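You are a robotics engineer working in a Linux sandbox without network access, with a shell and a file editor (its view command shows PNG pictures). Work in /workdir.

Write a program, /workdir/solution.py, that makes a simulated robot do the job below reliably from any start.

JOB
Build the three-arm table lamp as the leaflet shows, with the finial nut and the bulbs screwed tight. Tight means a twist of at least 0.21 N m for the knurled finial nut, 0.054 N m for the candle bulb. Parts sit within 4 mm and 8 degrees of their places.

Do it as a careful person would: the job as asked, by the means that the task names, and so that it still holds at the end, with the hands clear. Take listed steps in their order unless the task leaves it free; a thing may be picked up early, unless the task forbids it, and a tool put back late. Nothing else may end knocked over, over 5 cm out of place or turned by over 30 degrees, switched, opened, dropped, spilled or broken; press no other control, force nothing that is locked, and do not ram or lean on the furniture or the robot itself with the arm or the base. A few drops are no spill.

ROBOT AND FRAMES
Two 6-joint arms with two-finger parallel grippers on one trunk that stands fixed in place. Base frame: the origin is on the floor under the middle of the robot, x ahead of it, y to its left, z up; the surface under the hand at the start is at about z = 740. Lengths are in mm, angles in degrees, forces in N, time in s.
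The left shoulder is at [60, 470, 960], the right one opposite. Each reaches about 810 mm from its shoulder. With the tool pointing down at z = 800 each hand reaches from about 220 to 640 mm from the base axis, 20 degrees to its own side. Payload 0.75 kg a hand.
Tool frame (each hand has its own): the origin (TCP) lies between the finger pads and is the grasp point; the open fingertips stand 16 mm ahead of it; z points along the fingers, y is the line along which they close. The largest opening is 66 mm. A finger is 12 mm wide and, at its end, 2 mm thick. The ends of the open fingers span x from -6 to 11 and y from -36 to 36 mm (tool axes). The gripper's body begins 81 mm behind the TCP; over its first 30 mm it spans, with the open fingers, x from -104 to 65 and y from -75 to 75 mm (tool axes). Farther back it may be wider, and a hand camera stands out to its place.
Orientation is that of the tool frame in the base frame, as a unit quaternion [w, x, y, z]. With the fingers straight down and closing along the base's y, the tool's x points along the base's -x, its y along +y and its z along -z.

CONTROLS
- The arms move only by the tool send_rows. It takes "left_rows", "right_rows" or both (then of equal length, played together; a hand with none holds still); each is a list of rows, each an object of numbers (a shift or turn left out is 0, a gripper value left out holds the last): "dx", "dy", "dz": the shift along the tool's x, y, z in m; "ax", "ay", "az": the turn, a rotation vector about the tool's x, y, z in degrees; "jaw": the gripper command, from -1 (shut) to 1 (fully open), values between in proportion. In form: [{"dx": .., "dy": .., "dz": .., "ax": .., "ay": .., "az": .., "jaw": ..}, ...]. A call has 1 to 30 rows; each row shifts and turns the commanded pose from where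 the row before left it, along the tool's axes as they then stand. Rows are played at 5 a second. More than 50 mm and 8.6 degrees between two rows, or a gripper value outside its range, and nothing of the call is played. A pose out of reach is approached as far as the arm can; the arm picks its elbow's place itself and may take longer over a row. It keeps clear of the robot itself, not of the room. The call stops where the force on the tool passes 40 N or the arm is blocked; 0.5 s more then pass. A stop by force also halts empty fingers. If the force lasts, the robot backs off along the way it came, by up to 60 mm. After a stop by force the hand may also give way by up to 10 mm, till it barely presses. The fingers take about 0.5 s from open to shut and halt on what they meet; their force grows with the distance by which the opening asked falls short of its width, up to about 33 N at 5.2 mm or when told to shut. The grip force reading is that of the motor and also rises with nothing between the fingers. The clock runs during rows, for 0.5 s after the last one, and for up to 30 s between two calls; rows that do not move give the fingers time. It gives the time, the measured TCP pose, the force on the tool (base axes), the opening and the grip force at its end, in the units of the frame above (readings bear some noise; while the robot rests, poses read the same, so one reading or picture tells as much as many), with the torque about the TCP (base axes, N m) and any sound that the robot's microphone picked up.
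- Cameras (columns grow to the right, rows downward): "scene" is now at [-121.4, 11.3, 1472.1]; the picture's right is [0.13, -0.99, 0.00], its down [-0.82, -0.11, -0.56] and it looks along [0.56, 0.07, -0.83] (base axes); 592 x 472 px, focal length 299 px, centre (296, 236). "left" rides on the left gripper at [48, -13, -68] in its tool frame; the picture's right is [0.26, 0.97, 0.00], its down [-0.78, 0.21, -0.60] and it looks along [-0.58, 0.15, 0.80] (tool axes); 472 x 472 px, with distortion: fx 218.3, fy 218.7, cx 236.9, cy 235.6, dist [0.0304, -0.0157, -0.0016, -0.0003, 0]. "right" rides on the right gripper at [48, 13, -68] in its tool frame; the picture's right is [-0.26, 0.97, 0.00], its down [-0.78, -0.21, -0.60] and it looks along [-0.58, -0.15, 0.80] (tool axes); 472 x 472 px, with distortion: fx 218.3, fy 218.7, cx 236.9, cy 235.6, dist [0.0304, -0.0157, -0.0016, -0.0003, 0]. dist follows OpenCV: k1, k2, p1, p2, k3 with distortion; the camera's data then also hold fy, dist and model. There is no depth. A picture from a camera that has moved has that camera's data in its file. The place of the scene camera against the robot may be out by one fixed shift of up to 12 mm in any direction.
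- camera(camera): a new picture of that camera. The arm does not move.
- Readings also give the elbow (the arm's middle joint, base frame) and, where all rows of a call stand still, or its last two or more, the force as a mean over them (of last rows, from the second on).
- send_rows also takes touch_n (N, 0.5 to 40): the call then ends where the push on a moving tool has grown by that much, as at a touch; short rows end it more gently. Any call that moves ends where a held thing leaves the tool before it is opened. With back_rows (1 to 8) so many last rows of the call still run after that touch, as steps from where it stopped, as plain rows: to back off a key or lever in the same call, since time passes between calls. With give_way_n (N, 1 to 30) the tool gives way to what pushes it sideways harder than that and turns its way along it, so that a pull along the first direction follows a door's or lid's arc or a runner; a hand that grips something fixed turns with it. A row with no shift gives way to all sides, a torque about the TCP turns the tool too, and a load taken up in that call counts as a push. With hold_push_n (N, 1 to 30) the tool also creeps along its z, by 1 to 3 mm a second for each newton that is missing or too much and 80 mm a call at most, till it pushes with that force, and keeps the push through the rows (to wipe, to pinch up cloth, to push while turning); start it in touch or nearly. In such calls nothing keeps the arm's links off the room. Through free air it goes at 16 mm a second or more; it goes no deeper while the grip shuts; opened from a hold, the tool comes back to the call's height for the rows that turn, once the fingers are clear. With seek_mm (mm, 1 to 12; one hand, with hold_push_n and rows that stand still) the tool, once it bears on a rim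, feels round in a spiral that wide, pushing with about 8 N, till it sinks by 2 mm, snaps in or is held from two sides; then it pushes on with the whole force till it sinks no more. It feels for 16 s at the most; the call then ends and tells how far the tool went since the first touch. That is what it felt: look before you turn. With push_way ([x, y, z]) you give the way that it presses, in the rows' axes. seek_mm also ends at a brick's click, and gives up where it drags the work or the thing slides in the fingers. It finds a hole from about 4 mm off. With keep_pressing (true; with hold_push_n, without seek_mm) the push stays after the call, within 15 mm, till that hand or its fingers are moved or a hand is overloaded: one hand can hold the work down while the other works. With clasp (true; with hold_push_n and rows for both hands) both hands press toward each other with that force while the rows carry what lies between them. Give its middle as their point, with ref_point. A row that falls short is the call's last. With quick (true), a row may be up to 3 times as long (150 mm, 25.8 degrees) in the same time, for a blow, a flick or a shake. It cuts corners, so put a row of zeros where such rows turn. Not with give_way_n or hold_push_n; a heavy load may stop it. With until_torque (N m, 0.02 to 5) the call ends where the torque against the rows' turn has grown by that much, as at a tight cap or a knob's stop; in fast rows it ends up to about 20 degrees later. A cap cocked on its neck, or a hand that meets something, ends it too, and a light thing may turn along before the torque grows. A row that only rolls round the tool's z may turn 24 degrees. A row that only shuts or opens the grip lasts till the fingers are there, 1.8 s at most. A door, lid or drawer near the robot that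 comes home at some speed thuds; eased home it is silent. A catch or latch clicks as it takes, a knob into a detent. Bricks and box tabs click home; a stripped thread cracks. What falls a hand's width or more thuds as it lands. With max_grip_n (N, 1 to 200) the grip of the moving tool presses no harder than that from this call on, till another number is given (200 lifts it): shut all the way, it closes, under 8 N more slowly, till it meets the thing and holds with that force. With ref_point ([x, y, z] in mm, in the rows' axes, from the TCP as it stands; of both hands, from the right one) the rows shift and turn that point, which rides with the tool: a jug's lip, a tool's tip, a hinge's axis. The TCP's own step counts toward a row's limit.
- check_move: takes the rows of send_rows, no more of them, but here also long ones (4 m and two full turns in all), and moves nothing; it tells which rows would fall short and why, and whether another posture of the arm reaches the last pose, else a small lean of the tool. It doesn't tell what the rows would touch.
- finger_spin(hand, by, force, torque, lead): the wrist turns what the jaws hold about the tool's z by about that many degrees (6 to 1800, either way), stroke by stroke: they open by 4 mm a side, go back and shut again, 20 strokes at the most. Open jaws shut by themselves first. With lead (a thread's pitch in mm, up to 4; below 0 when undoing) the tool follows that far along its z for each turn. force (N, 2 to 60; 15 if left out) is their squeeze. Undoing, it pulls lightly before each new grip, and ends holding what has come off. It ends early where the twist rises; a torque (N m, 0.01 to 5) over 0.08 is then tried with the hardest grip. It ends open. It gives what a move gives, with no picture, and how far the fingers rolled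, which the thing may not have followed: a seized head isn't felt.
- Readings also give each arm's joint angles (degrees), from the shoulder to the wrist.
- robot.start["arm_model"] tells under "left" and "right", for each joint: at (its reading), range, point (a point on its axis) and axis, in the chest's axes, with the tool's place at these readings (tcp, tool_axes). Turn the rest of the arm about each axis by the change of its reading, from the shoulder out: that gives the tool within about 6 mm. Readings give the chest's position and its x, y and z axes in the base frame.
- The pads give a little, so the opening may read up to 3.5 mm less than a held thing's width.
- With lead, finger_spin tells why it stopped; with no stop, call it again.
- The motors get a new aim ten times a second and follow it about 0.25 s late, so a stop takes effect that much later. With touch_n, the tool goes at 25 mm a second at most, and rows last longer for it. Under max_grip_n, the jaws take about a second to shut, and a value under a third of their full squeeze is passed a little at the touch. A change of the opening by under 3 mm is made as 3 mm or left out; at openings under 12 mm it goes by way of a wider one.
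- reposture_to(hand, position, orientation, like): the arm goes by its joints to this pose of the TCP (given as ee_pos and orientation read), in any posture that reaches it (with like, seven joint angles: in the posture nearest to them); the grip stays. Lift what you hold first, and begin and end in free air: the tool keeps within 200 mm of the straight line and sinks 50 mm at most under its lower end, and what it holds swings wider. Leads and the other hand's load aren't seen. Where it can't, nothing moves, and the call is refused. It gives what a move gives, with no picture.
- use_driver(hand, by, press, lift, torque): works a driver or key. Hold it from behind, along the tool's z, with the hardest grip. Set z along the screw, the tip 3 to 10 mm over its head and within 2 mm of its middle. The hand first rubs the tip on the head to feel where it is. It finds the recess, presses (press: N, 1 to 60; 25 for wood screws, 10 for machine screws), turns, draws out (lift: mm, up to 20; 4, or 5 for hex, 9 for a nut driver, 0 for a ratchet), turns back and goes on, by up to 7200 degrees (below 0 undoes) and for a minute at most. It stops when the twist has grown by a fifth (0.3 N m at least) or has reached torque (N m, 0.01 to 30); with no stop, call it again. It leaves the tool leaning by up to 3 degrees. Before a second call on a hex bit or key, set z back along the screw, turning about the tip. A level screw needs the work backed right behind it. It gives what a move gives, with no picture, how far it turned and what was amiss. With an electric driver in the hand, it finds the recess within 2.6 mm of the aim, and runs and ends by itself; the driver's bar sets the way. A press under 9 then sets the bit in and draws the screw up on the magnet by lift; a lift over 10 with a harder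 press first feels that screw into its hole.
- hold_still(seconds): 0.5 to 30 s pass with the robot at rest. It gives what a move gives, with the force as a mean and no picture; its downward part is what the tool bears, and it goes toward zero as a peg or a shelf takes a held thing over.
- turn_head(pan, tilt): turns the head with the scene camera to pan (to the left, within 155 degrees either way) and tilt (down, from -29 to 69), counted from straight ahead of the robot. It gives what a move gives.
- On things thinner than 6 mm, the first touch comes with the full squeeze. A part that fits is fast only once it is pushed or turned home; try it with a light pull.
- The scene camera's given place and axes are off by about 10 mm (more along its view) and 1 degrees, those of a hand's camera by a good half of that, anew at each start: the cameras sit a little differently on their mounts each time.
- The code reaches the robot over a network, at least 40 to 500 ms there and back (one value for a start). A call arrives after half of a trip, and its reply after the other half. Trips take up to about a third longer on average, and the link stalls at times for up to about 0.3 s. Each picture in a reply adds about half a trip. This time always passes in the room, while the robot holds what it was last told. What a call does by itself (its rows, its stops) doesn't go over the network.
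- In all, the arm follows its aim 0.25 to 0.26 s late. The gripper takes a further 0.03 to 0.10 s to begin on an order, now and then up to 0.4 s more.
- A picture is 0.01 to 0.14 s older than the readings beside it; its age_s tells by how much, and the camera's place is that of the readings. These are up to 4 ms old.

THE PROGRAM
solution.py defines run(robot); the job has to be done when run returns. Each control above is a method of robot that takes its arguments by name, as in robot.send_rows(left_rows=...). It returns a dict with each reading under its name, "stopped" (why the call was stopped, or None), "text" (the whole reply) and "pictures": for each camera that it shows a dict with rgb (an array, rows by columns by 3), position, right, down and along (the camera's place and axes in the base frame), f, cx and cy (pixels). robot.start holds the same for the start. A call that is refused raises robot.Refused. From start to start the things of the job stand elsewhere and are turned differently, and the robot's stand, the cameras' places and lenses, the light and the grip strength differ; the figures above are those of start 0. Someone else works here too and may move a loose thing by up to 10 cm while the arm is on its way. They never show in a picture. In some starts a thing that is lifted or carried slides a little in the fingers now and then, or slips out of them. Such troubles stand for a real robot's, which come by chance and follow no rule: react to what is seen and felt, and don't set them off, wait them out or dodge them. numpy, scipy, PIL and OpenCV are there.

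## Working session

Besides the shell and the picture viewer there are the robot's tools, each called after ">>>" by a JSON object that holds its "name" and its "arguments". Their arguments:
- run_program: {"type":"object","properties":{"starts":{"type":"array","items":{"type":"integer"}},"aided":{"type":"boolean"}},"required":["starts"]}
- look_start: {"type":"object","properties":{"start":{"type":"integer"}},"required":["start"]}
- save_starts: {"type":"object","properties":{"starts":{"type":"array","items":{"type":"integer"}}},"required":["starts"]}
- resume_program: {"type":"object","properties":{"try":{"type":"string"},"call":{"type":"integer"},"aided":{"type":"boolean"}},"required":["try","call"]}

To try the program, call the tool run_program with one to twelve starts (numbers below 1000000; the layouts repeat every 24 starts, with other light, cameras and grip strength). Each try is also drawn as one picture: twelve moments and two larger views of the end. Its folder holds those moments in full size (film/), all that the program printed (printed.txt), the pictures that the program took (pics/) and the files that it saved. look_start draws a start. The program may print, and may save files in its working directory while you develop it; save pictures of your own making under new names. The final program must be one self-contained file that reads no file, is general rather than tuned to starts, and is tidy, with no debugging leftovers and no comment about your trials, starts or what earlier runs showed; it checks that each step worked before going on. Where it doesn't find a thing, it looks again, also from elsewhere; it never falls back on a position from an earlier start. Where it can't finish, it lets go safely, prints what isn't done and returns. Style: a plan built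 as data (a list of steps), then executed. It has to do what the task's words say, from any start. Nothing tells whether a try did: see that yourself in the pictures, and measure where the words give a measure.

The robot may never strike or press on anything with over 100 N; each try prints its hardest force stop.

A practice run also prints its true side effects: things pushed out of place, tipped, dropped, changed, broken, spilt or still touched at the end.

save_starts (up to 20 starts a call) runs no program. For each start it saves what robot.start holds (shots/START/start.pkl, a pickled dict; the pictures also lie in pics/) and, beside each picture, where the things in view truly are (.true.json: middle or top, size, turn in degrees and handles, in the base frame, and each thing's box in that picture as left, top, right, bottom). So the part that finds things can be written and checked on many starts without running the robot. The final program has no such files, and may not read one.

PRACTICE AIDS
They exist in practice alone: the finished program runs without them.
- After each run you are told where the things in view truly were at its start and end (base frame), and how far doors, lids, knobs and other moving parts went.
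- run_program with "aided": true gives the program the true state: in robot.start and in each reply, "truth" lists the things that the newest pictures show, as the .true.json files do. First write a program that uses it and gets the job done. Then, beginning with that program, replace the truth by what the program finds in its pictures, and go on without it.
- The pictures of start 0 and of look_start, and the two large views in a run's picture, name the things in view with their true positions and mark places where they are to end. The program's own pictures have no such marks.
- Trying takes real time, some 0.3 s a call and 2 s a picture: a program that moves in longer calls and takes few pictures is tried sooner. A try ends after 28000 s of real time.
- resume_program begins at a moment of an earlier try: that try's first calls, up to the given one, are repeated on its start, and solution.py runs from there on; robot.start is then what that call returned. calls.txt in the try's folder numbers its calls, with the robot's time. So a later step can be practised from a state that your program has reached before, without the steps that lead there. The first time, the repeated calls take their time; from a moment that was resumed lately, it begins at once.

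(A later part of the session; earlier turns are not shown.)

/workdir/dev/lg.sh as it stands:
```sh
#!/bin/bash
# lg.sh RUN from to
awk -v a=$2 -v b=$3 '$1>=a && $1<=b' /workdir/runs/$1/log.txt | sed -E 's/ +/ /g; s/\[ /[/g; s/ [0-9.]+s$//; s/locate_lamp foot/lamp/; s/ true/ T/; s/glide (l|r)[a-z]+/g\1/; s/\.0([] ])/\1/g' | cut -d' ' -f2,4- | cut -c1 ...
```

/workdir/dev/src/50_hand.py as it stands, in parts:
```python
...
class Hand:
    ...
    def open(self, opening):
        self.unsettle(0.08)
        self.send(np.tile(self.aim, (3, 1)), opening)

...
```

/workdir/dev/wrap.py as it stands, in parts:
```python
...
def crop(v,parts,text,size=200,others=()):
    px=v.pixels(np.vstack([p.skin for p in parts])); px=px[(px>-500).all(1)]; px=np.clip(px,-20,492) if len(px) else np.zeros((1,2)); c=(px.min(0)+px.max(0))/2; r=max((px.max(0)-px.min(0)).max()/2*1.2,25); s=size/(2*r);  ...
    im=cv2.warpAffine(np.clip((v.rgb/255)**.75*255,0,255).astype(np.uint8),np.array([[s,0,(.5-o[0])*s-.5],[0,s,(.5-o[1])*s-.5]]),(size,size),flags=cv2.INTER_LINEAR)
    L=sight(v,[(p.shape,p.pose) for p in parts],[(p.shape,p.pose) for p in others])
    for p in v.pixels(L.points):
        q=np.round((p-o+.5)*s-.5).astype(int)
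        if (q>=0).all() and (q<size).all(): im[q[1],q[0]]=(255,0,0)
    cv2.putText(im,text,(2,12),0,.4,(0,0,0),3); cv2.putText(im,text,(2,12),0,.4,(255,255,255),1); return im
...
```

```bash
cd /workdir/dev; ./lg.sh 047_start3 408 520 | grep -v "^[0-9]* locate " | cut -c1-150
```

```text
408 STEP 10 mount cover cpu 1
408 plan cover loose [436.4 228.6 756.1] -> [403.5 -62.2 884.3] left lean 23 camera up cost 6 [63 63]
410 swing right 1 [304.1 -469.2 1080.4] [-2 -22 109 1 94 -2] miss [-2.8 -3.9 -2.4]
411 swing left 1 [411.6 203.9 823.9] [48 29 100 -29 54 -76] miss [0.3 -3.6 -2.6]
413 gl [421.3 216.2 794.3] miss [-0.4 0.1 0.3] 0.3 F [-1.1 0.6 1.1] w 62.9
415 gl [427.7 219.9 776] miss [0.3 -1.2 0.5] 0.4 F [0.4 0.1 2.9] w 62.9
417 gl [431.8 221.9 768.1] miss [1.4 -1.8 1.8] 0.6 F [-1.4 1.7 2.3] w 62.9
418 shut left F [-4.3 4.3 3.9] w 45.1 32.7
419 gl [432.8 221 813.1] miss [0.7 -0.9 0.3] 0.1 F [0.4 -0.4 -3.9] w 45.1
420 examine cover [0.1 2.4 -1.2 -1.3 7.7 -0.4] sup 0.56 T [438 223 801] tilt 1 relerr [-1.9 0.3 2.1]
420 plan cover held [438.3 226 802.4] -> [375 100 749] left lean 15 camera up cost 1 [0 63]
422 swing left 3 [373.2 107.6 798.5] [46 31 99 13 37 135] miss [-0.3 1.5 -1.1]
423 examine cover [-0.5 0.1 0.3 0.3 -1 0.1] sup 0.54 T [373 98 785] tilt 10 relerr [-0.4 0.3 2.5]
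424 gl [374.5 104.6 779.2] miss [0.9 -1.5 1.5] 0.3 F [-2.2 3.4 1.3] w 45.0
425 gl [375.6 104.6 769.5] miss [2 -1.5 4.9] 0.6 F [-0.9 1.7 10] w 45.0
426 examine cover [-0.5 0.1 1 0.1 0 0] sup 0.56 T [376 96 756] tilt 0 relerr [-1 -0.1 1.4]
427 gl [376.1 104.3 769.5] miss [0.3 -0.3 0.1] 0.2 F [-0.8 0.6 5.5] w 45.0
429 gl [372.8 116.4 817.4] miss [0 -0.5 -0.3] 0.4 F [4.4 -3.8 -3.9] w 63.0
430 plan cover loose [377.2 98.2 756] -> [403.5 -62.2 884.3] left lean 23 camera up cost 6 [63 63]
431 swing left 1 [376 130.3 826.5] [40 25 105 29 38 108] miss [-1.2 -0.8 0.1]
433 gl [377.9 116.6 795.2] miss [0.6 -0.8 1] 0.2 F [-1.5 2.6 3.4] w 63.0
435 gl [377.8 110.4 776] miss [0.6 0.4 0.1] 0.1 F [-3.4 3.4 2.5] w 63.0
437 gl [377.5 106 766.2] miss [0.3 -0.2 -0.3] 0.2 F [-2.6 4.8 1.6] w 63.0
438 shut left F [-1.3 0.9 4.4] w 45.8 32.9
439 gl [378.2 104.7 809.6] miss [-0.8 0.1 -2] 0 F [-0.2 -0.1 -5.5] w 45.8
440 examine cover [0.9 -1.8 0.6 0.2 0.3 0.3] sup 0.60 T [377 95 799] tilt 0 relerr [-1.1 -0.2 0.8]
440 plan cover held [378.2 97.5 799.1] -> [403.5 -62.2 884.3] left lean 23 camera up cost 1 [0 63]
441 swing left 3 [360.9 -7.9 955] [54 31 68 14 63 141] miss [1.5 2.9 -2.9]
442 examine cover [0.2 -0.1 -0.3 -0.2 0 -0.1] sup 0.61 T [359 -18 944] tilt 1 relerr [0.3 1.1 0.9]
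442 lamp [-0.2 0.8 0.1 -0.3 -0.5 -0] sup 0.49 T [401 -65 829] tilt 0 err [2.7 3.1 0.1]
443 gl [403.5 -54.3 952.7] miss [0.3 -0.4 -1.9] 0.6 F [-1.3 1.4 0.6] w 45.6
444 gl [404.4 -54.3 941.5] miss [1.1 -0.3 1.9] 0.4 F [6 -7.2 -1.8] w 45.6
445 examine cover [0.1 -0.1 -0.1 -0 0.3 -0] sup 0.65 T [402 -65 931] tilt 1 relerr [0.2 -0.1 0.3]
445 lamp [0.3 -0.6 -0.4 -0.3 -0.4 0] sup 0.50 T [401 -65 829] tilt 0 err [3 2.6 -0.4]
446 gl [404.4 -54.1 933.7] miss [0.9 0.4 2.6] 0.4 F [9.4 -13 0.8] w 45.6
447 examine cover [0.1 -0.1 -0.1 -0.1 0.5 -0] sup 0.56 T [402 -65 923] tilt 1 relerr [0.4 0.6 0.7]
447 lamp [-0.1 0 -0.5 -0.2 -0.4 -0] sup 0.49 T [401 -65 829] tilt 0 err [2.8 2.7 -0.5]
448 gl [404 -55.1 933.7] miss [0.5 -0.5 2.9] 0.4 F [9.7 -12.9 -0.1] w 45.4
449 gl [403.9 -54.8 925.6] miss [0.5 -0.3 -2.4] 0.4 F [1.9 -2.1 1.9] w 45.4
450 gl [403.7 -55.3 928] miss [0.3 -0.7 2.8] 0.5 F [5.8 -7.3 -2.3] w 45.4
450 PECK cover [0 0] [0.3 -0.8 2] False
451 gl [403.1 -54.5 944] miss [0.1 -0.7 5] 0.6 F [1.7 -0.2 -3.1] w 45.4
452 gl [403.6 -53.8 928] miss [0.7 0 -3] 0.4 F [-3.6 4.5 -0.4] w 45.4
453 gl [401.7 -53.8 927.4] miss [-1.3 -0 2.2] 0.5 F [5.9 -7.1 -0.7] w 45.4
454 gl [403.2 -53.8 922.3] miss [0.3 -0.1 -0.1] 0.2 F [-5.5 5.9 -0.7] w 45.4
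455 gl [403 -53.8 922] miss [0.1 -0 2.4] 0.2 F [9.7 -12.4 -0.7] w 45.4
456 gl [403.2 -54 918] miss [0.2 -0.3 1.2] 0.3 F [0 -0.1 2.3] w 45.4
456 PECK cover [-0.5 0.8] [-0.3 0.5 -8] True
457 gl [403.8 -55.2 903] miss [0.7 -1.2 4.5] 0.5 F [-1.3 3.8 5.6] w 45.4
458 examine cover [-0 -0.1 0.3 -0.2 -1.5 -0.1] sup 0.54 T [402 -66 892] tilt 1 relerr [0.1 -0.1 0.8]
459 gl [404.1 -55.6 903.4] miss [0 -0.1 0.4] 0.2 F [2.1 -0.9 6] w 45.4
461 gl [403.4 -37 952.1] miss [-0.6 -0.6 3.3] 0.4 F [7.8 -10.4 0.2] w 63.5
462 lamp [0.4 -0.3 -0.3 -0.1 -0.3 -0.1] sup 0.57 T [401 -65 829] tilt 0 err [3 2.6 -0.4]
462 confirm cover [-0.3 -0.6 0.7 -0.2 0.4 0] sup 0.71 T [402 -66 893] tilt 0 relerr [-0.5 0.4 -0.3]
462 STEP 11 mount nut cpu 5
462 plan nut loose [458.2 -237.6 765.5] -> [404.1 -62.2 906.6] right lean 0 camera up cost 2 [44 44]
463 swing left 1 [294.5 470.3 1074.8] [0 -24 111 1 93 0] miss [-7.8 -3.9 -6.1]
464 swing right 1 [454 -228.6 833.5] [32 30 91 -2 59 141] miss [-3.1 12 0.7]
466 gr [454.6 -238.6 797.3] miss [-2.3 2.5 -0.5] 0.7 F [1 0.4 2.6] w 44.0
468 gr [454.3 -241.4 775.5] miss [-2.6 -0.4 -2.5] 0.6 F [-1.1 -0.3 2.2] w 44.0
470 gr [459.9 -240.1 769.5] miss [3 0.8 1.1] 0.4 F [-2.8 -1.5 1.8] w 44.0
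471 shut right F [-2.5 -1.9 3.4] w 26.7 33.2
472 gr [460.3 -239.9 813.6] miss [0.4 -0 -0.8] 0.2 F [-0.1 0.4 -4.9] w 26.7
473 examine nut [-1.2 0.1 2.3 -0.4 -2.9 -0] sup 0.27
473 examine nut [-0.5 0.2 -0.3 0 0.5 -0] sup 0.21
473 plan nut held [458.1 -237.2 810.6] -> [404.1 -62.2 906.6] right lean 0 camera up cost 1 [0 44]
475 swing right 3 [362 -88.9 964.3] [52 27 70 -2 84 -149] miss [2.1 -1.9 4.2]
476 examine nut [-5.3 1.1 4.5 1.2 -3.2 -0.1] sup 0.37
476 lamp [-0.5 -0.4 -0.6 0 -0.5 0.2] sup 0.59 T [401 -65 829] tilt 0 err [2.9 2.4 -0.6]
477 gr [407 -62.6 957.6] miss [0 -0.3 -2.9] 0.5 F [-6.9 -9.1 -2.1] w 26.7
478 gr [407.4 -62.5 947] miss [0.4 -0.1 1.6] 0.1 F [6.5 8.4 2] w 26.7
479 examine nut [0.6 0.2 -1 0.1 -0.9 -0.1] sup 0.34
479 lamp [0.7 0.3 -0.5 -0 -0.3 -0] sup 0.53 T [401 -65 829] tilt 0 err [3.4 2.5 -0.5]
480 gr [408 -62.2 936.3] miss [0.3 -0.1 -1.2] 0.2 F [0.4 1.3 1.1] w 26.7
481 examine nut [0.3 0.1 -0.6 -0.1 -1 -0.1] sup 0.33
481 lamp [-0.3 -0.1 -0.7 -0 -0.3 -0.1] sup 0.54 T [401 -65 829] tilt 0 err [3.1 2.4 -0.7]
482 gr [407.5 -62.8 931.1] miss [0.1 -0.6 -2.3] 0.2 F [8.4 9.3 -0.1] w 26.7
483 gr [407.1 -61.9 931.1] miss [-0.3 0.3 0.4] 0.2 F [-2.4 -4.3 -0.5] w 26.7
484 gr [407.3 -61.8 929.6] miss [-0.1 0.5 1.7] 0.3 F [0.9 1.1 8.7] w 26.7
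484 PECK nut [0 0] [-0 0.6 -2.8] True
487 twirl right -220 q6 66 z 929.8 twist 0.00 F [3.9 6.1 -0.6] w 26.7
488 gr [402.3 -59 940.1] miss [0.6 0.7 1.3] 0.3 F [0.6 1.8 -4.4] w 26.7
489 gr [402.4 -58.9 945.2] miss [0.7 0.8 1.4] 0.3 F [2 3.6 -3.5] w 26.7
491 twirl right 220 q6 -151 z 945.8 twist 0.01 F [9.4 9.8 0.2] w 26.7
492 gr [406.6 -62.5 946.9] miss [0.2 0.2 1.6] 0.3 F [-6.5 -7.3 -3.1] w 26.7
493 gr [406.7 -62.7 937.3] miss [0.3 0 -0] 0.4 F [-0.7 -0.3 1.6] w 26.7
494 gr [406.5 -62.2 936.1] miss [0.1 0.5 1.6] 0.4 F [6.8 7.8 0.2] w 26.7
495 gr [405.8 -62.3 932.5] miss [-0.6 0.4 0.8] 0.3 F [7.5 9.1 0.8] w 26.7
496 gr [406.2 -62.2 929.6] miss [-0.2 0.6 0.7] 0.3 F [1.9 0.7 4.5] w 26.7
497 gr [406.6 -62 929.3] miss [0.2 0.8 3.2] 0.2 F [2.7 4.6 10.9] w 26.7
498 gr [406.7 -61.8 928.8] miss [0.3 0.9 5.4] 0.4 F [1.6 1.7 11.5] w 26.7
498 PECK nut [-1 -0.5] [-0.6 0.5 -3.6] True
501 twirl right -220 q6 66 z 929.1 twist -0.04 F [4.5 5 -1.4] w 26.7
502 gr [405.7 -56.6 945.5] miss [1.9 2.2 7.4] 0.6 F [-1.1 -0.6 -2.3] w 26.7
503 gr [406.1 -56.3 947.7] miss [2.3 2.5 4.6] 0.7 F [5.1 6.4 0.2] w 26.7
505 twirl right 220 q6 -152 z 945.7 twist -0.00 F [6.2 7.9 0] w 26.7
506 gr [409 -60.6 948.3] miss [0.4 1.9 2.9] 0.4 F [-6.1 -7.7 -2.1] w 26.7
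507 gr [408 -62.5 937.3] miss [-0.6 -0 0] 0.2 F [0.3 2.3 0.6] w 26.7
508 gr [408.1 -62.8 934.2] miss [-0.5 -0.3 -0.3] 0.2 F [0.7 2.2 1.5] w 26.7
509 gr [408.4 -62.9 932.4] miss [-0.2 -0.4 0.7] 0.1 F [0.7 0.3 1.8] w 26.7
510 gr [408.8 -63.2 930.4] miss [0.2 -0.7 1.5] 0.2 F [1.7 0.4 2.3] w 26.7
511 gr [408.6 -63.1 928.9] miss [-0 -0.6 2.8] 0.3 F [0.2 0.8 7.7] w 26.7
512 gr [409 -62.3 929] miss [0.4 0.2 5.7] 0.3 F [1.4 1.2 12.3] w 26.7
512 PECK nut [1.2 -0.2] [1.7 -0 -3.3] True
515 twirl right -220 q6 66 z 929 twist 0.00 F [3.7 4.4 -1.5] w 26.7
516 gr [404.3 -57.4 941.4] miss [1.1 1.3 3.4] 0.4 F [0 0 -4.4] w 26.7
517 gr [403 -60 943.5] miss [-0.1 -1.3 0.6] 0.9 F [4.4 6.5 -1.3] w 26.7
519 twirl right 220 q6 -152 z 945 twist -0.03 F [5.3 7.6 -1] w 26.7
520 gr [405.7 -64.2 946.5] miss [-0.9 -1 1.2] 0.3 F [6.6 8.1 -0.6] w 26.7
```

View /workdir/runs/047_start3/film.png

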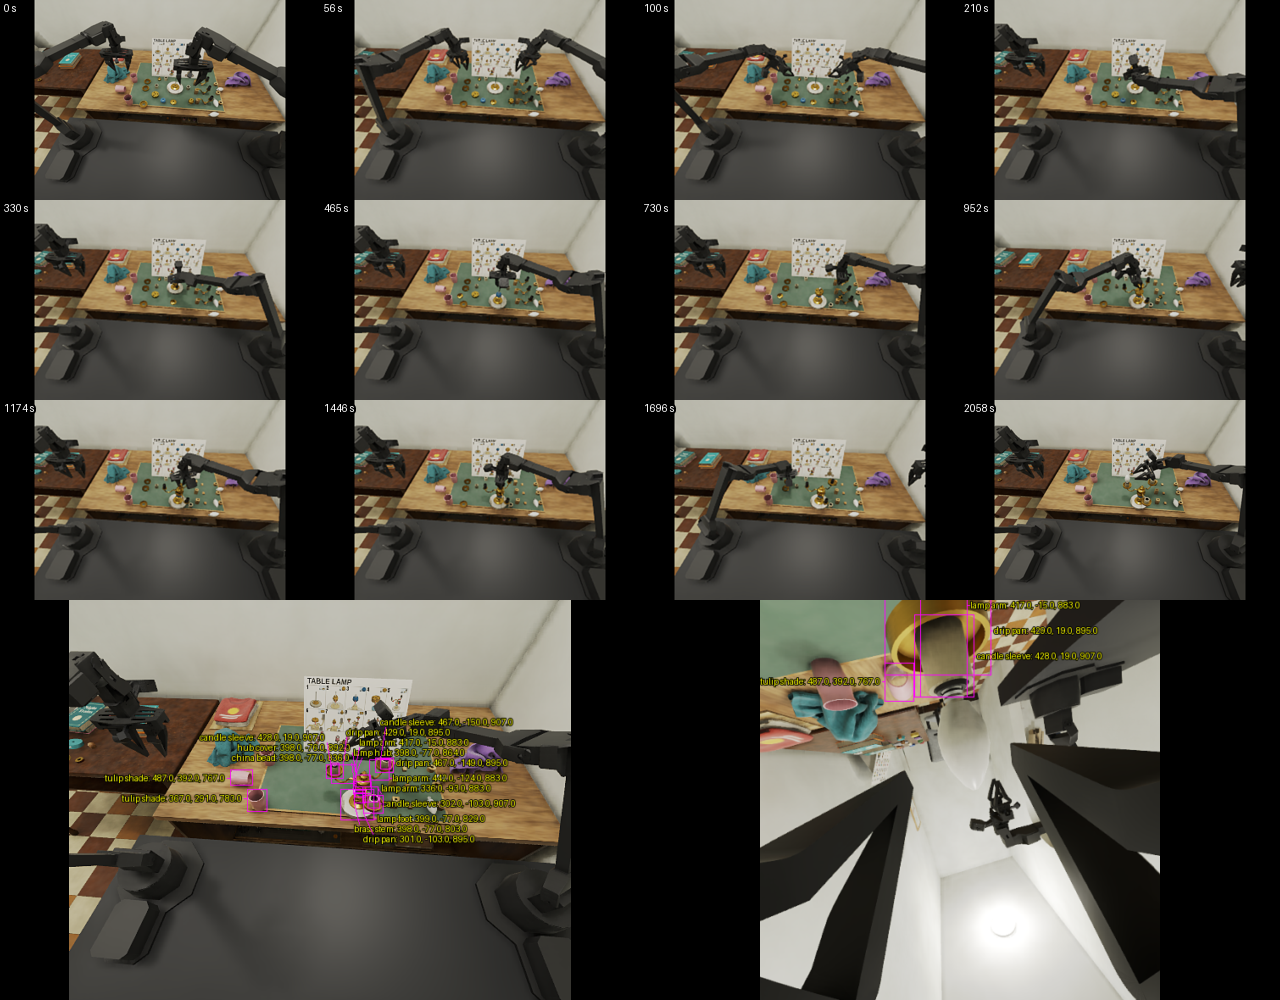

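```bash
cd /workdir/dev; ./lg.sh 047_start3 520 900 | grep -E "STEP|PECK|twirl|TROUBLE|plan|confirm|follow_thread|shut" | cut -c1-130 | awk '{printf "%s\n",$0}' | sed -E 's/ F \[[^]]*\]//; s/twirl right/tw/' | head -190
```

```text
528 PECK nut [-0.8 -1] [-0.6 -0.3 -3.3] True
531 tw -220 q6 64 z 928.7 twist 0.01 w 26.7
535 tw 220 q6 -151 z 942.1 twist -0.03 w 26.7
542 PECK nut [-2 -0.5] [-1.1 0 -3.2] True
545 tw -220 q6 64 z 927.7 twist -0.00 w 26.7
549 tw 220 q6 -149 z 941.1 twist 0.01 w 26.7
556 PECK nut [0.5 -1.2] [0.7 -1.2 -3.2] True
559 tw -220 q6 64 z 925.5 twist 0.01 w 26.6
564 confirm nut [-0.4 1.2 0.7 0.1 -0.3 0] sup 0.55
564 STEP 12 tighten nut cpu 8
567 follow_thread nut [-0.1 0.2 0.1 0 -0 -0] sup 0.54
569 shut right w 26.6 32.9
570 tw -62 q6 -79 z 924.9 twist 0.02 w 26.6
571 tw -62 q6 -17 z 924.8 twist 0.06 w 26.6
572 tw -58 q6 40 z 924.4 twist 0.03 w 26.6
573 tw -62 q6 102 z 924.4 twist 0.02 w 26.6
574 tw -36 q6 137 z 924.3 twist 0.06 w 26.6
577 tw 280 q6 -143 z 923.8 twist -0.02 w 39.7
578 follow_thread nut [-0.1 0 0.2 0 -0 -0] sup 0.37
580 shut right w 26.6 33.2
581 tw -62 q6 -78 z 926.6 twist 0.05 w 26.6
582 tw -59 q6 -19 z 926.3 twist 0.04 w 26.6
583 tw -62 q6 42 z 926.2 twist 0.04 w 26.6
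584 tw -62 q6 104 z 925.7 twist 0.04 w 26.6
585 tw -34 q6 139 z 925.9 twist 0.04 w 26.6
588 tw 280 q6 -141 z 926.6 twist -0.00 w 39.7
589 follow_thread nut [-0.1 0.1 0 0 -0 -0] sup 0.40
591 shut right w 26.6 33.6
592 tw -62 q6 -78 z 925.5 twist 0.02 w 26.6
593 tw -65 q6 -13 z 925.1 twist 0.05 w 26.6
594 tw -59 q6 46 z 925 twist 0.07 w 26.6
595 tw -56 q6 102 z 924.8 twist 0.02 w 26.6
596 tw -37 q6 139 z 924.7 twist 0.02 w 26.6
599 tw 280 q6 -140 z 926.6 twist -0.02 w 39.7
600 follow_thread nut [-0.2 -0 0.1 -0 0 0] sup 0.37
602 shut right w 26.9 33.1
603 tw -62 q6 -78 z 924.5 twist 0.06 w 26.9
604 tw -56 q6 -22 z 924.1 twist 0.00 w 26.9
605 tw -69 q6 46 z 924 twist 0.06 w 26.9
606 tw -58 q6 104 z 923.8 twist 0.04 w 26.7
607 tw -34 q6 138 z 923.7 twist 0.04 w 26.7
610 tw 280 q6 -141 z 926.1 twist 0.02 w 39.7
611 follow_thread nut [-0.1 0.1 -0 0 -0 -0] sup 0.41
613 shut right w 27 33.1
614 tw -62 q6 -78 z 921.1 twist -0.01 w 27.0
615 tw -70 q6 -9 z 920.7 twist 0.04 w 27.0
616 tw -63 q6 53 z 920.5 twist 0.02 w 27.0
617 tw -67 q6 120 z 920.2 twist 0.02 w 27.0
618 tw -18 q6 137 z 920.2 twist 0.08 w 27.0
621 tw 280 q6 -142 z 921.5 twist -0.02 w 40.0
622 follow_thread nut [-0.1 0 0 0 0 -0] sup 0.39
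624 shut right w 26.9 33.0
625 tw -62 q6 -78 z 920.8 twist 0.02 w 26.7
626 tw -65 q6 -14 z 920.4 twist 0.01 w 26.7
627 tw -67 q6 53 z 920.3 twist 0.02 w 26.7
628 tw -66 q6 119 z 920.2 twist 0.03 w 26.7
629 tw -19 q6 138 z 920.2 twist 0.03 w 26.7
632 tw 280 q6 -141 z 922.5 twist -0.02 w 39.7
633 follow_thread nut [-0.2 0.1 -0.1 0 -0 0] sup 0.39
635 shut right w 26.4 32.8
636 tw -62 q6 -79 z 918.8 twist 0.04 w 26.4
637 tw -61 q6 -18 z 918.8 twist 0.00 w 26.6
638 tw -69 q6 50 z 918.4 twist 0.03 w 26.6
639 tw -62 q6 112 z 918.2 twist 0.03 w 26.6
640 tw -26 q6 137 z 918.1 twist 0.04 w 26.6
643 tw 280 q6 -142 z 918.8 twist -0.01 w 39.7
644 follow_thread nut [-0 0.2 -0.3 0 0 -0] sup 0.41
646 shut right w 26.7 33.2
647 tw -62 q6 -78 z 918.6 twist 0.03 w 26.7
648 tw -62 q6 -17 z 918.3 twist 0.05 w 26.7
649 tw -58 q6 38 z 918 twist 0.26 w 26.7
650 tw -12 q6 49 z 918 twist 0.16 w 26.4
651 tw -34 q6 81 z 918.3 twist 0.22 w 26.9
652 tw -22 q6 101 z 918.3 twist 0.32 w 26.7
656 STEP 13 mount pan 1 cpu 12
656 plan pan loose [358.8 187.1 754.8] -> [473 -139.9 889.6] right lean 45 camera down cost 19 [66 66]
664 shut right w 57 32.9
666 plan pan held [359.9 188.1 795.2] -> [473 -139.9 889.6] right lean 45 camera down cost 2 [0 66]
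676 PECK pan [0 0] [-2.8 3.2 0.9] False
680 PECK pan [0 0] [-2.6 -2 -7.7] True
688 confirm pan [-0.5 -0.7 0.6 -0.2 -0.1 -0] sup 0.71 T [467 -149 895] tilt 0 relerr [3 2.4 0.1]
688 STEP 14 mount pan 2 cpu 14
688 plan pan loose [594.7 193.9 754.7] -> [302.9 -103.1 889] left lean 22 camera up cost 6 [66 66]
697 shut left w 56.6 32.9
699 plan pan held [595.4 193.9 798.8] -> [302.9 -103.1 889] left lean 22 camera up cost 1 [0 66]
712 PECK pan [0 0] [0.1 0 -8] True
720 confirm pan [0.1 -0 0 -0.6 -0.8 0] sup 0.81 T [301 -102 895] tilt 0 relerr [1.6 -0.3 0.2]
720 STEP 15 mount pan 3 cpu 17
720 plan pan loose [514.8 197.1 754.7] -> [427.5 21.9 890] left lean 8 camera up cost 2 [66 66]
729 shut left w 56.3 33.3
731 plan pan held [516.1 196.7 799] -> [427.5 21.9 890] left lean 8 camera up cost 0 [0 66]
742 PECK pan [0 0] [-0.1 0.6 -0.2] False
749 PECK pan [0.2 -1] [-0.3 -0.8 -7.5] True
757 confirm pan [0.3 0.1 0.9 -0.1 -0.1 -0] sup 0.67 T [427 19 895] tilt 0 relerr [0.8 -0.7 0.8]
757 STEP 16 mount sleeve 1 cpu 19
757 plan sleeve loose [538.8 108.6 762.3] -> [429.6 22.1 892.4] left lean 15 camera down cost 2 [45 45]
765 shut left w 27.4 19.5
767 plan sleeve held [541.5 105.9 811.2] -> [429.6 22.1 892.4] left lean 15 camera down cost 1 [0 45]
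775 PECK sleeve [0 0] [-0.7 1.1 -7.9] True
783 confirm sleeve [-0.5 -0.1 0.6 -0.1 -0.3 -0] sup 0.73 T [426 19 907] tilt 0 relerr [1 0.2 0.1]
783 STEP 17 mount sleeve 2 cpu 24
783 plan sleeve loose [368.9 -155.1 763.5] -> [470.2 -145.3 891.9] right lean 23 camera up cost 15 [45 45]
792 shut right w 27.5 19.7
794 plan sleeve held [369.9 -154.1 809.3] -> [470.2 -145.3 891.9] right lean 23 camera up cost 1 [0 45]
804 PECK sleeve [0 0] [-0.7 -0.6 -5.9] True
812 confirm sleeve [-0 -0.3 -1.1 0.5 -0.1 -0] sup 0.52 T [467 -150 907] tilt 0 relerr [1.3 1.3 -1.5]
812 STEP 18 mount sleeve 3 cpu 31
812 plan sleeve loose [632.7 37.6 763.1] -> [304.1 -98.8 894.3] left lean 45 camera down cost 11 [45 45]
821 shut left w 27.5 18.9
823 plan sleeve held [631.6 37.1 804] -> [304.1 -98.8 894.3] left lean 45 camera down cost 2 [0 45]
834 PECK sleeve [0 0] [0.4 -0 -7.5] True
842 confirm sleeve [0.3 -0.1 -0.2 -0.2 -0.4 -0] sup 0.51 T [302 -103 907] tilt 0 relerr [1.1 -0.8 -0.3]
842 STEP 19 mount bulb 1 cpu 33
842 plan bulb loose [311.8 -308.3 757] -> [427 22.8 919.1] right lean 67 camera down cost 3 [49.5 49.5]
851 shut right w 31.4 15.7
853 plan bulb held [312.6 -309 802.3] -> [427 22.8 919.1] right lean 67 camera down cost 3 [0 49.5]
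862 PECK bulb [0 0] [0.1 1.2 -6.8] True
868 confirm bulb [0.8 -0.2 -2.2 -0.1 1.4 0] sup 0.38
868 STEP 20 tighten bulb cpu 36
868 TROUBLE the bulb is out of reach from above
868 TROUBLE the bulb is out of reach from above
868 TROUBLE the bulb is out of reach from above
868 STEP 99 (stop)
```

```bash
cd /workdir/dev; ./lg.sh 048_start6 331 900 | grep -E "STEP|PECK|twirl|TROUBLE|plan|confirm|SEARCH|FOUND|STOP" | cut -c1-130 | sed -E 's/ F \[[^]]*\]//; s/twirl right/tw/' | awk '!/ tw -[1-7][0-9] q6/ || /twist 0.[1-9]/' | head -150
```

```text
331 STEP 10 mount cover cpu 1
331 plan cover loose [356.2 61.8 756.1] -> [387.2 -130.1 883.3] right lean 22 camera up cost 10 [63 63]
341 plan cover held [357 63.9 800.8] -> [387.2 -130.1 883.3] right lean 21 camera up cost 2 [0 63]
352 PECK cover [0 0] [1.7 -0.3 -3.9] False
358 PECK cover [-0.2 0] [0.9 -0.6 -8.7] True
364 confirm cover [1.6 -0.6 1.4 -0.4 -0.5 -0] sup 0.66 T [386 -132 893] tilt 0 relerr [2 -0.3 0.4]
364 STEP 11 mount nut cpu 4
364 plan nut loose [468.3 -51.4 765.4] -> [387.1 -129.9 905.5] right lean 0 camera down cost 7 [44 44]
374 plan nut held [469.9 -50.7 810.7] -> [387.1 -129.9 905.5] right lean 0 camera down cost 1 [0 44]
385 PECK nut [0 0] [0.9 0.3 0.1] False
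388 tw -220 q6 147 z 925.7 twist 0.04 w 26.7
393 confirm nut [-0.1 -0.2 -0.6 0 -0 0] sup 0.44
393 STEP 12 tighten nut cpu 5
406 tw 280 q6 -140 z 926.5 twist -0.02 w 39.8
417 tw 280 q6 -140 z 924.6 twist -0.01 w 39.7
428 tw 280 q6 -138 z 924.4 twist -0.04 w 39.7
439 tw 280 q6 -141 z 922.3 twist 0.02 w 39.7
450 tw 280 q6 -141 z 922.7 twist -0.03 w 39.8
461 tw 280 q6 -141 z 920.8 twist -0.01 w 40.0
466 tw -62 q6 -15 z 919.4 twist 0.10 w 26.9
469 tw -55 q6 138 z 918.9 twist 0.20 w 26.9
472 tw 279 q6 -140 z 920 twist -0.02 w 39.8
476 tw -62 q6 -76 z 919.6 twist 0.13 w 26.6
478 STOPPED stopped in row 8 (right hand): the held thing left the tool; the commanded pose is now the measured one
478 TROUBLE the right hand was stopped: stopped in row 8 (right hand): the held thing left the tool; the commanded pose is now the
485 tw -62 q6 -78 z 916.5 twist 0.20 w 26.7
486 tw -29 q6 -51 z 916.5 twist 0.34 w 26.7
490 STEP 13 mount pan 1 cpu 10
490 plan pan loose [345.5 177 754.7] -> [477 -172.7 888] right lean 45 camera down cost 15 [66 66]
500 plan pan held [346.5 175.6 793.3] -> [477 -172.7 888] right lean 45 camera down cost 2 [0 66]
511 PECK pan [0 0] [-0.3 0.6 -4.7] True
519 confirm pan [-0.4 -0.4 0.2 -0.4 0.3 -0] sup 0.47 T [475 -174 895] tilt 0 relerr [0.2 -0.3 0.4]
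519 STEP 14 mount pan 2 cpu 12
519 plan pan loose [578.5 181.5 754.9] -> [308.6 -207 889.2] left lean 44 camera down cost 12 [66 66]
530 plan pan held [578.8 180.5 799.9] -> [308.6 -207 889.2] left lean 44 camera down cost 5 [0 66]
540 PECK pan [0 0] [0.1 -0.4 -6.7] True
548 confirm pan [0.8 0.2 0.1 0.4 -1 0] sup 0.47 T [305 -211 895] tilt 0 relerr [2 -0.8 -1]
548 STEP 15 mount pan 3 cpu 14
548 plan pan loose [483.4 179.6 754.7] -> [358.4 -43.6 892.1] left lean 16 camera up cost 4 [66 66]
559 plan pan held [484 180.4 798.4] -> [358.4 -43.6 892.1] left lean 16 camera up cost 1 [0 66]
571 PECK pan [0 0] [0.4 1.2 -10.8] True
579 confirm pan [0 0 0.1 0 -0.2 0] sup 0.74 T [360 -45 895] tilt 0 relerr [0.1 -0 1.9]
579 STEP 16 mount sleeve 1 cpu 16
579 plan sleeve loose [436.4 -258.4 763.2] -> [362.9 -44.1 892.8] right lean 7 camera up cost 1 [45 45]
590 plan sleeve held [436.1 -258 807.3] -> [362.9 -44.1 892.8] right lean 7 camera up cost 0 [0 45]
603 PECK sleeve [0 0] [-0.2 0.9 -9.7] True
611 confirm sleeve [0.5 1.3 0.2 -0.3 0.1 0] sup 0.75 T [361 -43 907] tilt 0 relerr [0.9 -0.4 1]
611 STEP 17 mount sleeve 2 cpu 19
611 plan sleeve loose [414.6 134.2 763] -> [476.5 -173.8 892] right lean 46 camera up cost 11 [45 45]
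621 plan sleeve held [414.2 133.9 804.9] -> [476.5 -173.8 892] right lean 45 camera up cost 3 [0 45]
632 PECK sleeve [0 0] [2.4 0.6 0.1] False
638 PECK sleeve [0 0] [2.4 1.8 -0.2] False
644 PECK sleeve [0 0] [1.8 0.1 -0.1] False
652 PECK sleeve [-0.2 0] [1.2 0.5 -1.4] False
658 PECK sleeve [-0.2 -0.5] [1.5 0.5 -1.4] False
665 PECK sleeve [-0.2 -0.5] [1.8 0.2 -1.6] False
674 PECK sleeve [-0.2 -0.5] [2.2 0.9 -1.3] False
680 PECK sleeve [-0.2 -0.5] [1.4 -0.1 -1.2] False
686 PECK sleeve [-0.5 -0.5] [1.2 0.6 -0.9] False
693 PECK sleeve [-0.5 -0.5] [-0.2 -0 -0.8] False
699 PECK sleeve [-0.2 -1.5] [1.1 -0.9 -1.2] False
706 PECK sleeve [-0.8 -1.5] [1.9 0.6 -1.5] False
714 PECK sleeve [-0.8 -1.5] [1.3 -0.1 -1.1] False
720 PECK sleeve [-0.8 -1.5] [2 -0.4 -1.3] False
726 PECK sleeve [-0.8 -1.5] [1.2 -0.6 -1.3] False
734 PECK sleeve [-0.8 -1.5] [1.8 -0.4 -1.4] False
741 PECK sleeve [-0.8 -1.5] [2 0.2 -2] False
746 PECK sleeve [-0.8 -1.5] [0.2 -1.8 -1.1] False
746 TROUBLE the sleeve won't go on
747 plan sleeve held [477.7 -173.1 962.1] -> [478.2 -171.5 894] right lean 24 camera up cost 1 [0 45]
758 PECK sleeve [0 0] [1.1 -0.4 -1.6] False
764 PECK sleeve [-0.5 0] [-1.1 -0.8 -1.3] False
771 PECK sleeve [0 0.8] [0.5 1.3 -1.1] False
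778 PECK sleeve [-0.5 0.2] [0.3 1.1 -0.3] False
783 PECK sleeve [0 -1.5] [0.2 -1.2 -0.3] False
789 PECK sleeve [-1 0.5] [-0.1 1.1 -0.7] False
797 PECK sleeve [-1 -2.5] [-0.1 -2.9 -0.2] False
802 PECK sleeve [1.5 2.2] [3.3 2.7 0.2] False
808 PECK sleeve [1.2 2.5] [2.3 2.5 -0.7] False
815 PECK sleeve [-1.8 -2] [-0.3 -1.7 -0.1] False
821 PECK sleeve [-1.5 0.5] [-1.3 0.7 -0.5] False
827 PECK sleeve [0.5 2.8] [0.5 3.1 -0.3] False
834 PECK sleeve [-2 -2.2] [-0.7 -1.3 -0.3] False
841 PECK sleeve [-2 -2.5] [-0.7 -1.7 -0.3] False
848 PECK sleeve [2 0.8] [2.4 -0.1 -0.2] False
856 PECK sleeve [-2 -2.5] [-0.7 -2.4 0] False
862 PECK sleeve [-2.5 -2] [-2.8 -1.1 0.2] False
867 PECK sleeve [1.8 1.2] [1.6 1 0.7] False
867 TROUBLE the sleeve won't go on
867 STEP 99 (stop)
```

```bash
cd /workdir/dev; ./lg.sh 048_start6 611 675 | cut -c1-150; ./lg.sh 048_start6 676 760 | grep -E "examine|lamp" | cut -c1-150; ls /workdir/runs/048_start6/crops*; python3 -c "
from PIL import Image
im=Image.open('/workdir/runs/048_start6/crops_17.jpg'); print(im.size); im.crop((0,0,1600,800)).save('a.png')"
```

```text
611 lamp [1.2 0.1 -0.9 -0.1 -0.7 -0.6] sup 0.55 T [379 -142 829] tilt 0 err [2.6 1.9 -0.5]
611 locate_lamp arm [-0 0 -0.1 -0 0.2 -0.1] sup 0.50 T [367 -79 883] tilt 0 relerr [1.4 -0.8 3.1]
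611 confirm sleeve [0.5 1.3 0.2 -0.3 0.1 0] sup 0.75 T [361 -43 907] tilt 0 relerr [0.9 -0.4 1]
611 STEP 17 mount sleeve 2 cpu 19
611 plan sleeve loose [414.6 134.2 763] -> [476.5 -173.8 892] right lean 46 camera up cost 11 [45 45]
612 swing right 3 [369.4 105.8 822.5] [70 52 66 -53 37 -109] miss [3 -0.6 2.6]
613 locate sleeve [-0.1 -0.3 0.1 0 -0 -0] sup 0.81 T [413 132 763] tilt 0 relerr [-0.2 -0 1]
614 gr [386.5 118.4 793.6] miss [-1.2 -0.1 -1.6] 0.5 F [-4.7 -9.5 2.5] w 45.3
615 locate sleeve [-0.2 -0.1 0.3 -0 0 -0] sup 0.81 T [413 132 763] tilt 0 relerr [-0.5 -0.2 1.2]
616 gr [399.8 125.6 779.8] miss [0 0.1 -1.5] 0.5 F [-5.2 -10.3 2.8] w 45.3
617 locate sleeve [-0.1 0 0.3 -0.1 -0 -0] sup 0.77 T [413 132 763] tilt 0 relerr [-0.5 -0.2 1.2]
618 gr [406.9 129.2 773.1] miss [1.1 0.1 -1.2] 0.4 F [-4.6 -11.3 2.2] w 45.3
619 shut right F [-3.7 -8.3 2.8] w 27.2 21.4
620 gr [407.1 129.3 815] miss [-0.3 -0.2 -3.6] 0.2 F [5.1 11.6 -3.5] w 27.2
621 examine sleeve [0.2 0.2 0.2 0 0.2 -0] sup 0.80 T [413 132 805] tilt 0 relerr [-0.5 -0.1 0.7]
621 examine sleeve [0.3 0.2 0.2 -0.1 0.2 -0.1] sup 0.81 T [413 132 805] tilt 0 relerr [-0.5 -0.1 0.8]
621 plan sleeve held [414.2 133.9 804.9] -> [476.5 -173.8 892] right lean 45 camera up cost 3 [0 45]
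623 swing right 3 [515.8 -136.6 984.5] [29 19 91 40 36 116] miss [-0.7 0.9 5.7]
624 examine sleeve [-0 0 0 -0 0 -0] sup 0.80 T [517 -131 974] tilt 2 relerr [0.7 0.3 1.1]
624 lamp [0.9 2.1 -0.2 -0.2 -0.1 0.6] sup 0.53 T [379 -142 829] tilt 0 err [2.4 2.7 -0.5]
624 locate_lamp arm [0.1 -0 0.2 0 -0 -0] sup 0.51 T [440 -163 883] tilt 0 relerr [1.5 -0.4 2.5]
625 gr [472.5 -179.3 976.2] miss [-1.1 0.2 0.5] 0.3 F [5.3 2.2 0.5] w 27.2
626 gr [473.8 -180.1 961.2] miss [0.2 -0.7 0.6] 0.2 F [1.6 0.8 2.8] w 27.2
627 examine sleeve [1.5 -0.1 2.5 -0.2 21.2 -0.1] sup 0.54 T [475 -175 951] tilt 1 relerr [2.5 3.6 -0.6]
627 lamp [0.2 -0.1 -0.9 -0.1 -0.1 0.1] sup 0.58 T [379 -142 829] tilt 0 err [2.5 2.6 -1.1]
627 locate_lamp arm [-0 -0 0 -0 -0 -0] sup 0.52 T [440 -163 883] tilt 0 relerr [1.5 -0.4 2.6]
628 gr [475.2 -181.5 955.5] miss [1.3 -2 -1.4] 0.5 F [-6.3 -4.7 -1.2] w 27.2
629 examine sleeve [0.3 -0.1 -0.4 -0 0.2 -0] sup 0.37 T [474 -180 943] tilt 21 relerr [2.9 2.9 -0.6]
629 lamp [-0.1 -0 -0.1 -0.3 -0.3 0.1] sup 0.56 T [379 -142 829] tilt 0 err [2.7 2.2 -0.8]
629 locate_lamp arm [0.2 -0.1 0.2 0 -0.1 0.2] sup 0.48 T [440 -163 883] tilt 0 relerr [1.6 -0.3 2.8]
630 gr [474.8 -180.9 953.4] miss [1 -1.3 0.3] 0.7 F [1.2 -0.3 3.7] w 27.2
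631 gr [475.2 -180.5 953.2] miss [1.4 -1 2.9] 0.6 F [-5.3 -3.4 5.2] w 27.2
632 gr [475.9 -179.1 952.9] miss [2.1 0.4 5.4] 0.8 F [-3.1 -2.5 8.8] w 27.2
632 PECK sleeve [0 0] [2.4 0.6 0.1] False
633 gr [473.8 -179.9 965.9] miss [-0 -0.3 -0.1] 0.3 F [-0.9 -0.2 -3.9] w 27.2
634 gr [474.5 -179 958.3] miss [0.6 0.5 0.4] 0.1 F [0.9 -0.3 2] w 27.2
635 gr [474.5 -179.1 956.1] miss [0.6 0.5 0.6] 0.3 F [7.5 4.4 0] w 27.2
636 gr [474.4 -178.9 953.5] miss [0.5 0.6 0.8] 0.2 F [0.4 0.4 2.3] w 27.2
637 gr [475.6 -178.6 952.7] miss [1.8 0.9 2.7] 0.7 F [2 1.9 9.4] w 27.2
638 gr [475.7 -178 952.6] miss [1.9 1.5 5.4] 1.1 F [-2.9 -0.7 10.2] w 27.2
638 PECK sleeve [0 0] [2.4 1.8 -0.2] False
639 gr [473 -178.7 966.2] miss [-0.8 0.9 0.3] 0.2 F [-1.1 -0.1 -4.3] w 27.2
640 gr [474.8 -179.6 958.9] miss [0.9 -0.1 1] 0.1 F [1.1 0.8 2.5] w 27.2
641 gr [474.8 -179.9 956.8] miss [0.9 -0.3 0.7] 0.2 F [1.2 0.9 3.7] w 27.2
642 gr [474.2 -180.3 953.6] miss [0.3 -0.8 0.3] 0.4 F [1.6 1.6 3.5] w 27.2
643 gr [474.9 -179.9 952.8] miss [1 -0.3 2.3] 0.6 F [0.7 -0.2 7.2] w 27.2
644 gr [475.3 -179.5 952.7] miss [1.5 0 5] 0.7 F [-1 -0.6 7.4] w 27.2
644 PECK sleeve [0 0] [1.8 0.1 -0.1] False
645 gr [473 -180.2 963.8] miss [-0.6 -0.7 -2.1] 0.2 F [0.1 0.9 -4] w 27.2
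646 examine sleeve [0.3 -0.1 -0.3 -0.1 0.4 -0] sup 0.38 T [472 -179 951] tilt 21 relerr [3.7 2.8 -1.6]
646 lamp [0.7 0.4 -0.2 -0.1 -0.4 1.2] sup 0.49 T [380 -143 829] tilt 0 err [1.9 1.9 -0.9]
646 locate_lamp arm [-0.1 0 0.3 -0 -0.3 0.3] sup 0.42 T [442 -163 883] tilt 0 relerr [1 0.3 3.4]
647 gr [475.3 -178.9 960] miss [1 -0.3 1.4] 0.3 F [-4 -2.4 1] w 27.2
648 examine sleeve [0.3 -0.1 -0.4 0 0.1 0] sup 0.40 T [474 -178 947] tilt 21 relerr [3.6 4.6 -1.5]
648 lamp [0.3 -0.2 -0.1 -0.1 -0.3 0] sup 0.50 T [380 -143 829] tilt 0 err [2.1 1.7 -0.7]
648 locate_lamp arm [-0.1 0 0.1 0 -0 0.1] sup 0.39 T [442 -163 883] tilt 0 relerr [1 0.5 3.6]
649 gr [475.2 -179 955.7] miss [0.7 -0.3 -1.4] 0.4 F [-0.9 -1.9 0.8] w 27.2
650 gr [474.7 -178.7 952.5] miss [0.2 -0.1 -1.7] 0.3 F [1.3 0.2 3.4] w 27.2
651 gr [474.9 -178.9 952.5] miss [0.3 -0.2 1] 0.3 F [7.3 3.9 1.4] w 27.2
652 gr [475.7 -178.3 952.5] miss [1.1 0.3 3.8] 0.7 F [0 -0.6 10.1] w 27.2
652 PECK sleeve [-0.2 0] [1.2 0.5 -1.4] False
653 gr [474.8 -179.3 965.9] miss [0.2 -0.1 -1.1] 0.2 F [-0.3 0 -3.9] w 27.2
654 gr [474.4 -179.4 959.3] miss [-0.2 -0.2 0.3] 0.2 F [0.3 0.9 1.3] w 27.2
655 gr [475.2 -179.3 956.3] miss [0.6 -0.1 -0.1] 0.2 F [-1.3 -1.5 0.9] w 27.2
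656 gr [474.9 -179.2 953.8] miss [0.4 -0 0.2] 0.2 F [1.8 0.2 3.3] w 27.2
657 gr [475.5 -179 952.6] miss [0.9 0.2 1.7] 0.2 F [-0.2 0.3 5.2] w 27.2
658 gr [476.2 -178.3 952.5] miss [1.6 0.8 4.4] 0.5 F [0.2 0.1 10.2] w 27.2
658 PECK sleeve [-0.2 -0.5] [1.5 0.5 -1.4] False
659 gr [474.4 -178.8 965.4] miss [-0.2 0.3 -1.6] 0.1 F [1.6 1.7 -3.9] w 27.2
660 gr [476 -179 959.7] miss [1.4 0.1 0.8] 0.3 F [1.1 0.1 2.2] w 27.2
661 gr [475.1 -180.4 957.3] miss [0.5 -1.3 0.4] 0.3 F [7 4 0.1] w 27.2
662 gr [474.9 -180.3 955.3] miss [0.4 -1.1 1.2] 0.3 F [0.8 0.2 2.6] w 27.2
663 gr [475.1 -180.2 952.5] miss [0.6 -1 1.2] 0.3 F [1.1 0.5 6] w 27.2
664 gr [475.8 -179.5 952.5] miss [1.2 -0.4 4] 0.5 F [0.6 -1.2 7.1] w 27.2
665 gr [476.3 -178.7 952.2] miss [1.7 0.4 6.5] 1 F [1 -1 11.5] w 27.2
665 PECK sleeve [-0.2 -0.5] [1.8 0.2 -1.6] False
666 gr [474.1 -179.3 965.5] miss [-0.5 -0.1 -1.4] 0.2 F [0.5 0.1 -4.1] w 27.2
667 examine sleeve [0.3 -0.1 -0.3 -0.1 0 -0.1] sup 0.39 T [473 -178 953] tilt 21 relerr [2.9 3.5 -1.6]
667 lamp [0.2 0 -0.1 0.1 -0.4 0.7] sup 0.46 T [380 -144 829] tilt 0 err [2.1 1.9 -0.7]
667 locate_lamp arm [-0.3 -0 0 -0 0 -0.6] sup 0.38 T [442 -162 883] tilt 0 relerr [0.8 -1.2 3.6]
668 gr [474.8 -180.8 960.1] miss [0.6 -0.9 1.2] 0.3 F [0.9 0.5 2.7] w 27.2
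669 examine sleeve [0.4 -0.1 -0.6 -0.2 -0.2 -0.1] sup 0.39 T [474 -179 947] tilt 21 relerr [3.2 4.3 -1.7]
669 lamp [0.3 0.4 -0.5 0 -0.4 0.1] sup 0.47 T [380 -144 829] tilt 0 err [2.2 1.9 -1.1]
669 locate_lamp arm [-0.3 -0 0 0 -0 -0.4] sup 0.35 T [442 -162 883] tilt 0 relerr [0.5 -1.3 3.6]
670 gr [474.2 -180.4 957] miss [0.2 -0.4 0.2] 0.2 F [1.3 0.5 2.2] w 27.2
671 gr [474 -180.7 954.9] miss [-0.1 -0.7 0.9] 0.4 F [1.6 -0.2 3.2] w 27.2
672 gr [474.3 -179.9 952.6] miss [0.3 0.1 1.4] 0.1 F [1.7 0 4.7] w 27.2
673 gr [475.5 -179.4 952.3] miss [1.5 0.5 4] 0.6 F [0.6 -0.2 8.3] w 27.2
674 gr [476 -179 952.1] miss [2 1 6.5] 1.1 F [1.4 -0.1 10.8] w 27.2
674 PECK sleeve [-0.2 -0.5] [2.2 0.9 -1.3] False
675 gr [473.9 -180.4 966.8] miss [-0.1 -0.4 0.2] 0.5 F [0 -0.5 -2.7] w 27.2
688 examine sleeve [0.4 -0.1 -0.5 -0.1 -0 -0] sup 0.39 T [473 -178 952] tilt 21 relerr [2.8 4.1 -1.1]
688 lamp [0.2 0.3 -0.4 0.2 -0.4 0.4] sup 0.47 T [380 -144 829] tilt 0 err [2.1 1.7 -0.9]
688 locate_lamp arm [-0.2 -0 0 -0 0.1 -0.3] sup 0.37 T [443 -162 883] tilt 0 relerr [-0.6 -1 3.5]
690 examine sleeve [0.3 -0.1 -0.5 -0.2 -0.3 -0.1] sup 0.39 T [473 -178 946] tilt 21 relerr [3 4.7 -1.2]
690 lamp [0.3 0.5 -0.3 0.1 -0.3 0.2] sup 0.47 T [380 -144 829] tilt 0 err [2.3 1.8 -0.8]
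690 locate_lamp arm [-0.2 -0 0 0 0.1 -0.3] sup 0.36 T [443 -162 883] tilt 0 relerr [-0.8 -1.1 3.5]
708 examine sleeve [0.3 -0.1 -0.4 -0.3 -0.1 -0.1] sup 0.38 T [473 -180 954] tilt 21 relerr [2.5 5.1 -1.7]
708 lamp [0.1 0.2 -0.3 0.1 -0.3 0.2] sup 0.47 T [380 -144 829] tilt 0 err [2.3 1.6 -0.8]
708 locate_lamp arm [-0.1 -0 0 -0 -0 -0.1] sup 0.37 T [443 -162 883] tilt 0 relerr [-0.8 -0.8 3.6]
710 examine sleeve [0.4 -0.1 -0.5 -0.2 -0.1 -0.1] sup 0.40 T [472 -180 946] tilt 21 relerr [3.4 5.3 -1]
710 lamp [0.1 0.1 -0.5 0.1 -0.3 -0] sup 0.49 T [380 -144 829] tilt 0 err [2.5 1.8 -1]
710 locate_lamp arm [-0.1 0 0 -0 0 -0] sup 0.38 T [443 -162 883] tilt 0 relerr [-1 -0.9 3.6]
728 examine sleeve [0.4 -0.1 -0.7 -0.2 -0.4 -0.1] sup 0.41 T [472 -180 953] tilt 21 relerr [4 5.1 -1]
728 lamp [0.3 0.3 -0.4 0.1 -0.4 0.4] sup 0.48 T [381 -144 829] tilt 0 err [1.5 1.5 -0.9]
728 locate_lamp arm [-0.1 -0 0.1 -0 -0 -0.2] sup 0.39 T [443 -161 883] tilt 0 relerr [0 -1.6 3.7]
730 examine sleeve [0.4 -0.1 -0.5 -0.2 -0.1 -0.1] sup 0.40 T [472 -180 945] tilt 21 relerr [3.9 5.3 -1.4]
730 lamp [0.3 0.2 -0.5 0.1 -0.3 0.1] sup 0.48 T [381 -144 829] tilt 0 err [1.7 1.5 -0.9]
730 locate_lamp arm [-0.1 -0 0.1 0 0 -0.1] sup 0.38 T [443 -161 883] tilt 0 relerr [-0 -1.6 3.7]
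750 examine sleeve [0.2 -0.1 -0.4 0 0.1 -0] sup 0.37 T [430 -126 973] tilt 22 relerr [2.9 -4.1 -1.5]
750 lamp [3 5.5 0.8 -0.1 0.7 3] sup 0.47 T [381 -145 829] tilt 0 err [1.7 2.5 1.8]
750 locate_lamp arm [0 -0 -0.5 -0 0.5 0] sup 0.59 T [443 -161 883] tilt 0 relerr [0.9 0.6 2.8]
753 examine sleeve [0.3 -0.1 -0.6 -0.1 0.1 -0] sup 0.39 T [478 -165 956] tilt 22 relerr [1.2 -4.5 -2.4]
753 lamp [0 -0.3 1.7 -0.1 0 0] sup 0.52 T [381 -145 829] tilt 0 err [2.8 2.2 1.8]
753 locate_lamp arm [-0.1 -0 -0.3 -0 0.4 0] sup 0.61 T [443 -161 883] tilt 0 relerr [0.9 0.7 2.2]
755 examine sleeve [0.2 -0.2 -0.2 -0 1 -0] sup 0.38 T [478 -165 945] tilt 23 relerr [1.1 -4.4 -4.3]
755 lamp [0 -0.1 2.1 -0.1 0 -0.1] sup 0.52 T [381 -145 829] tilt 0 err [2.8 2.3 2.1]
755 locate_lamp arm [-0.1 -0 -0.2 -0 0.2 0] sup 0.54 T [443 -161 883] tilt 0 relerr [0.8 0.6 1.8]
/workdir/runs/048_start6/crops_10.jpg
/workdir/runs/048_start6/crops_11.jpg
/workdir/runs/048_start6/crops_12.jpg
/workdir/runs/048_start6/crops_13.jpg
/workdir/runs/048_start6/crops_14.jpg
/workdir/runs/048_start6/crops_15.jpg
/workdir/runs/048_start6/crops_16.jpg
/workdir/runs/048_start6/crops_17.jpg
(1600, 2200)
```

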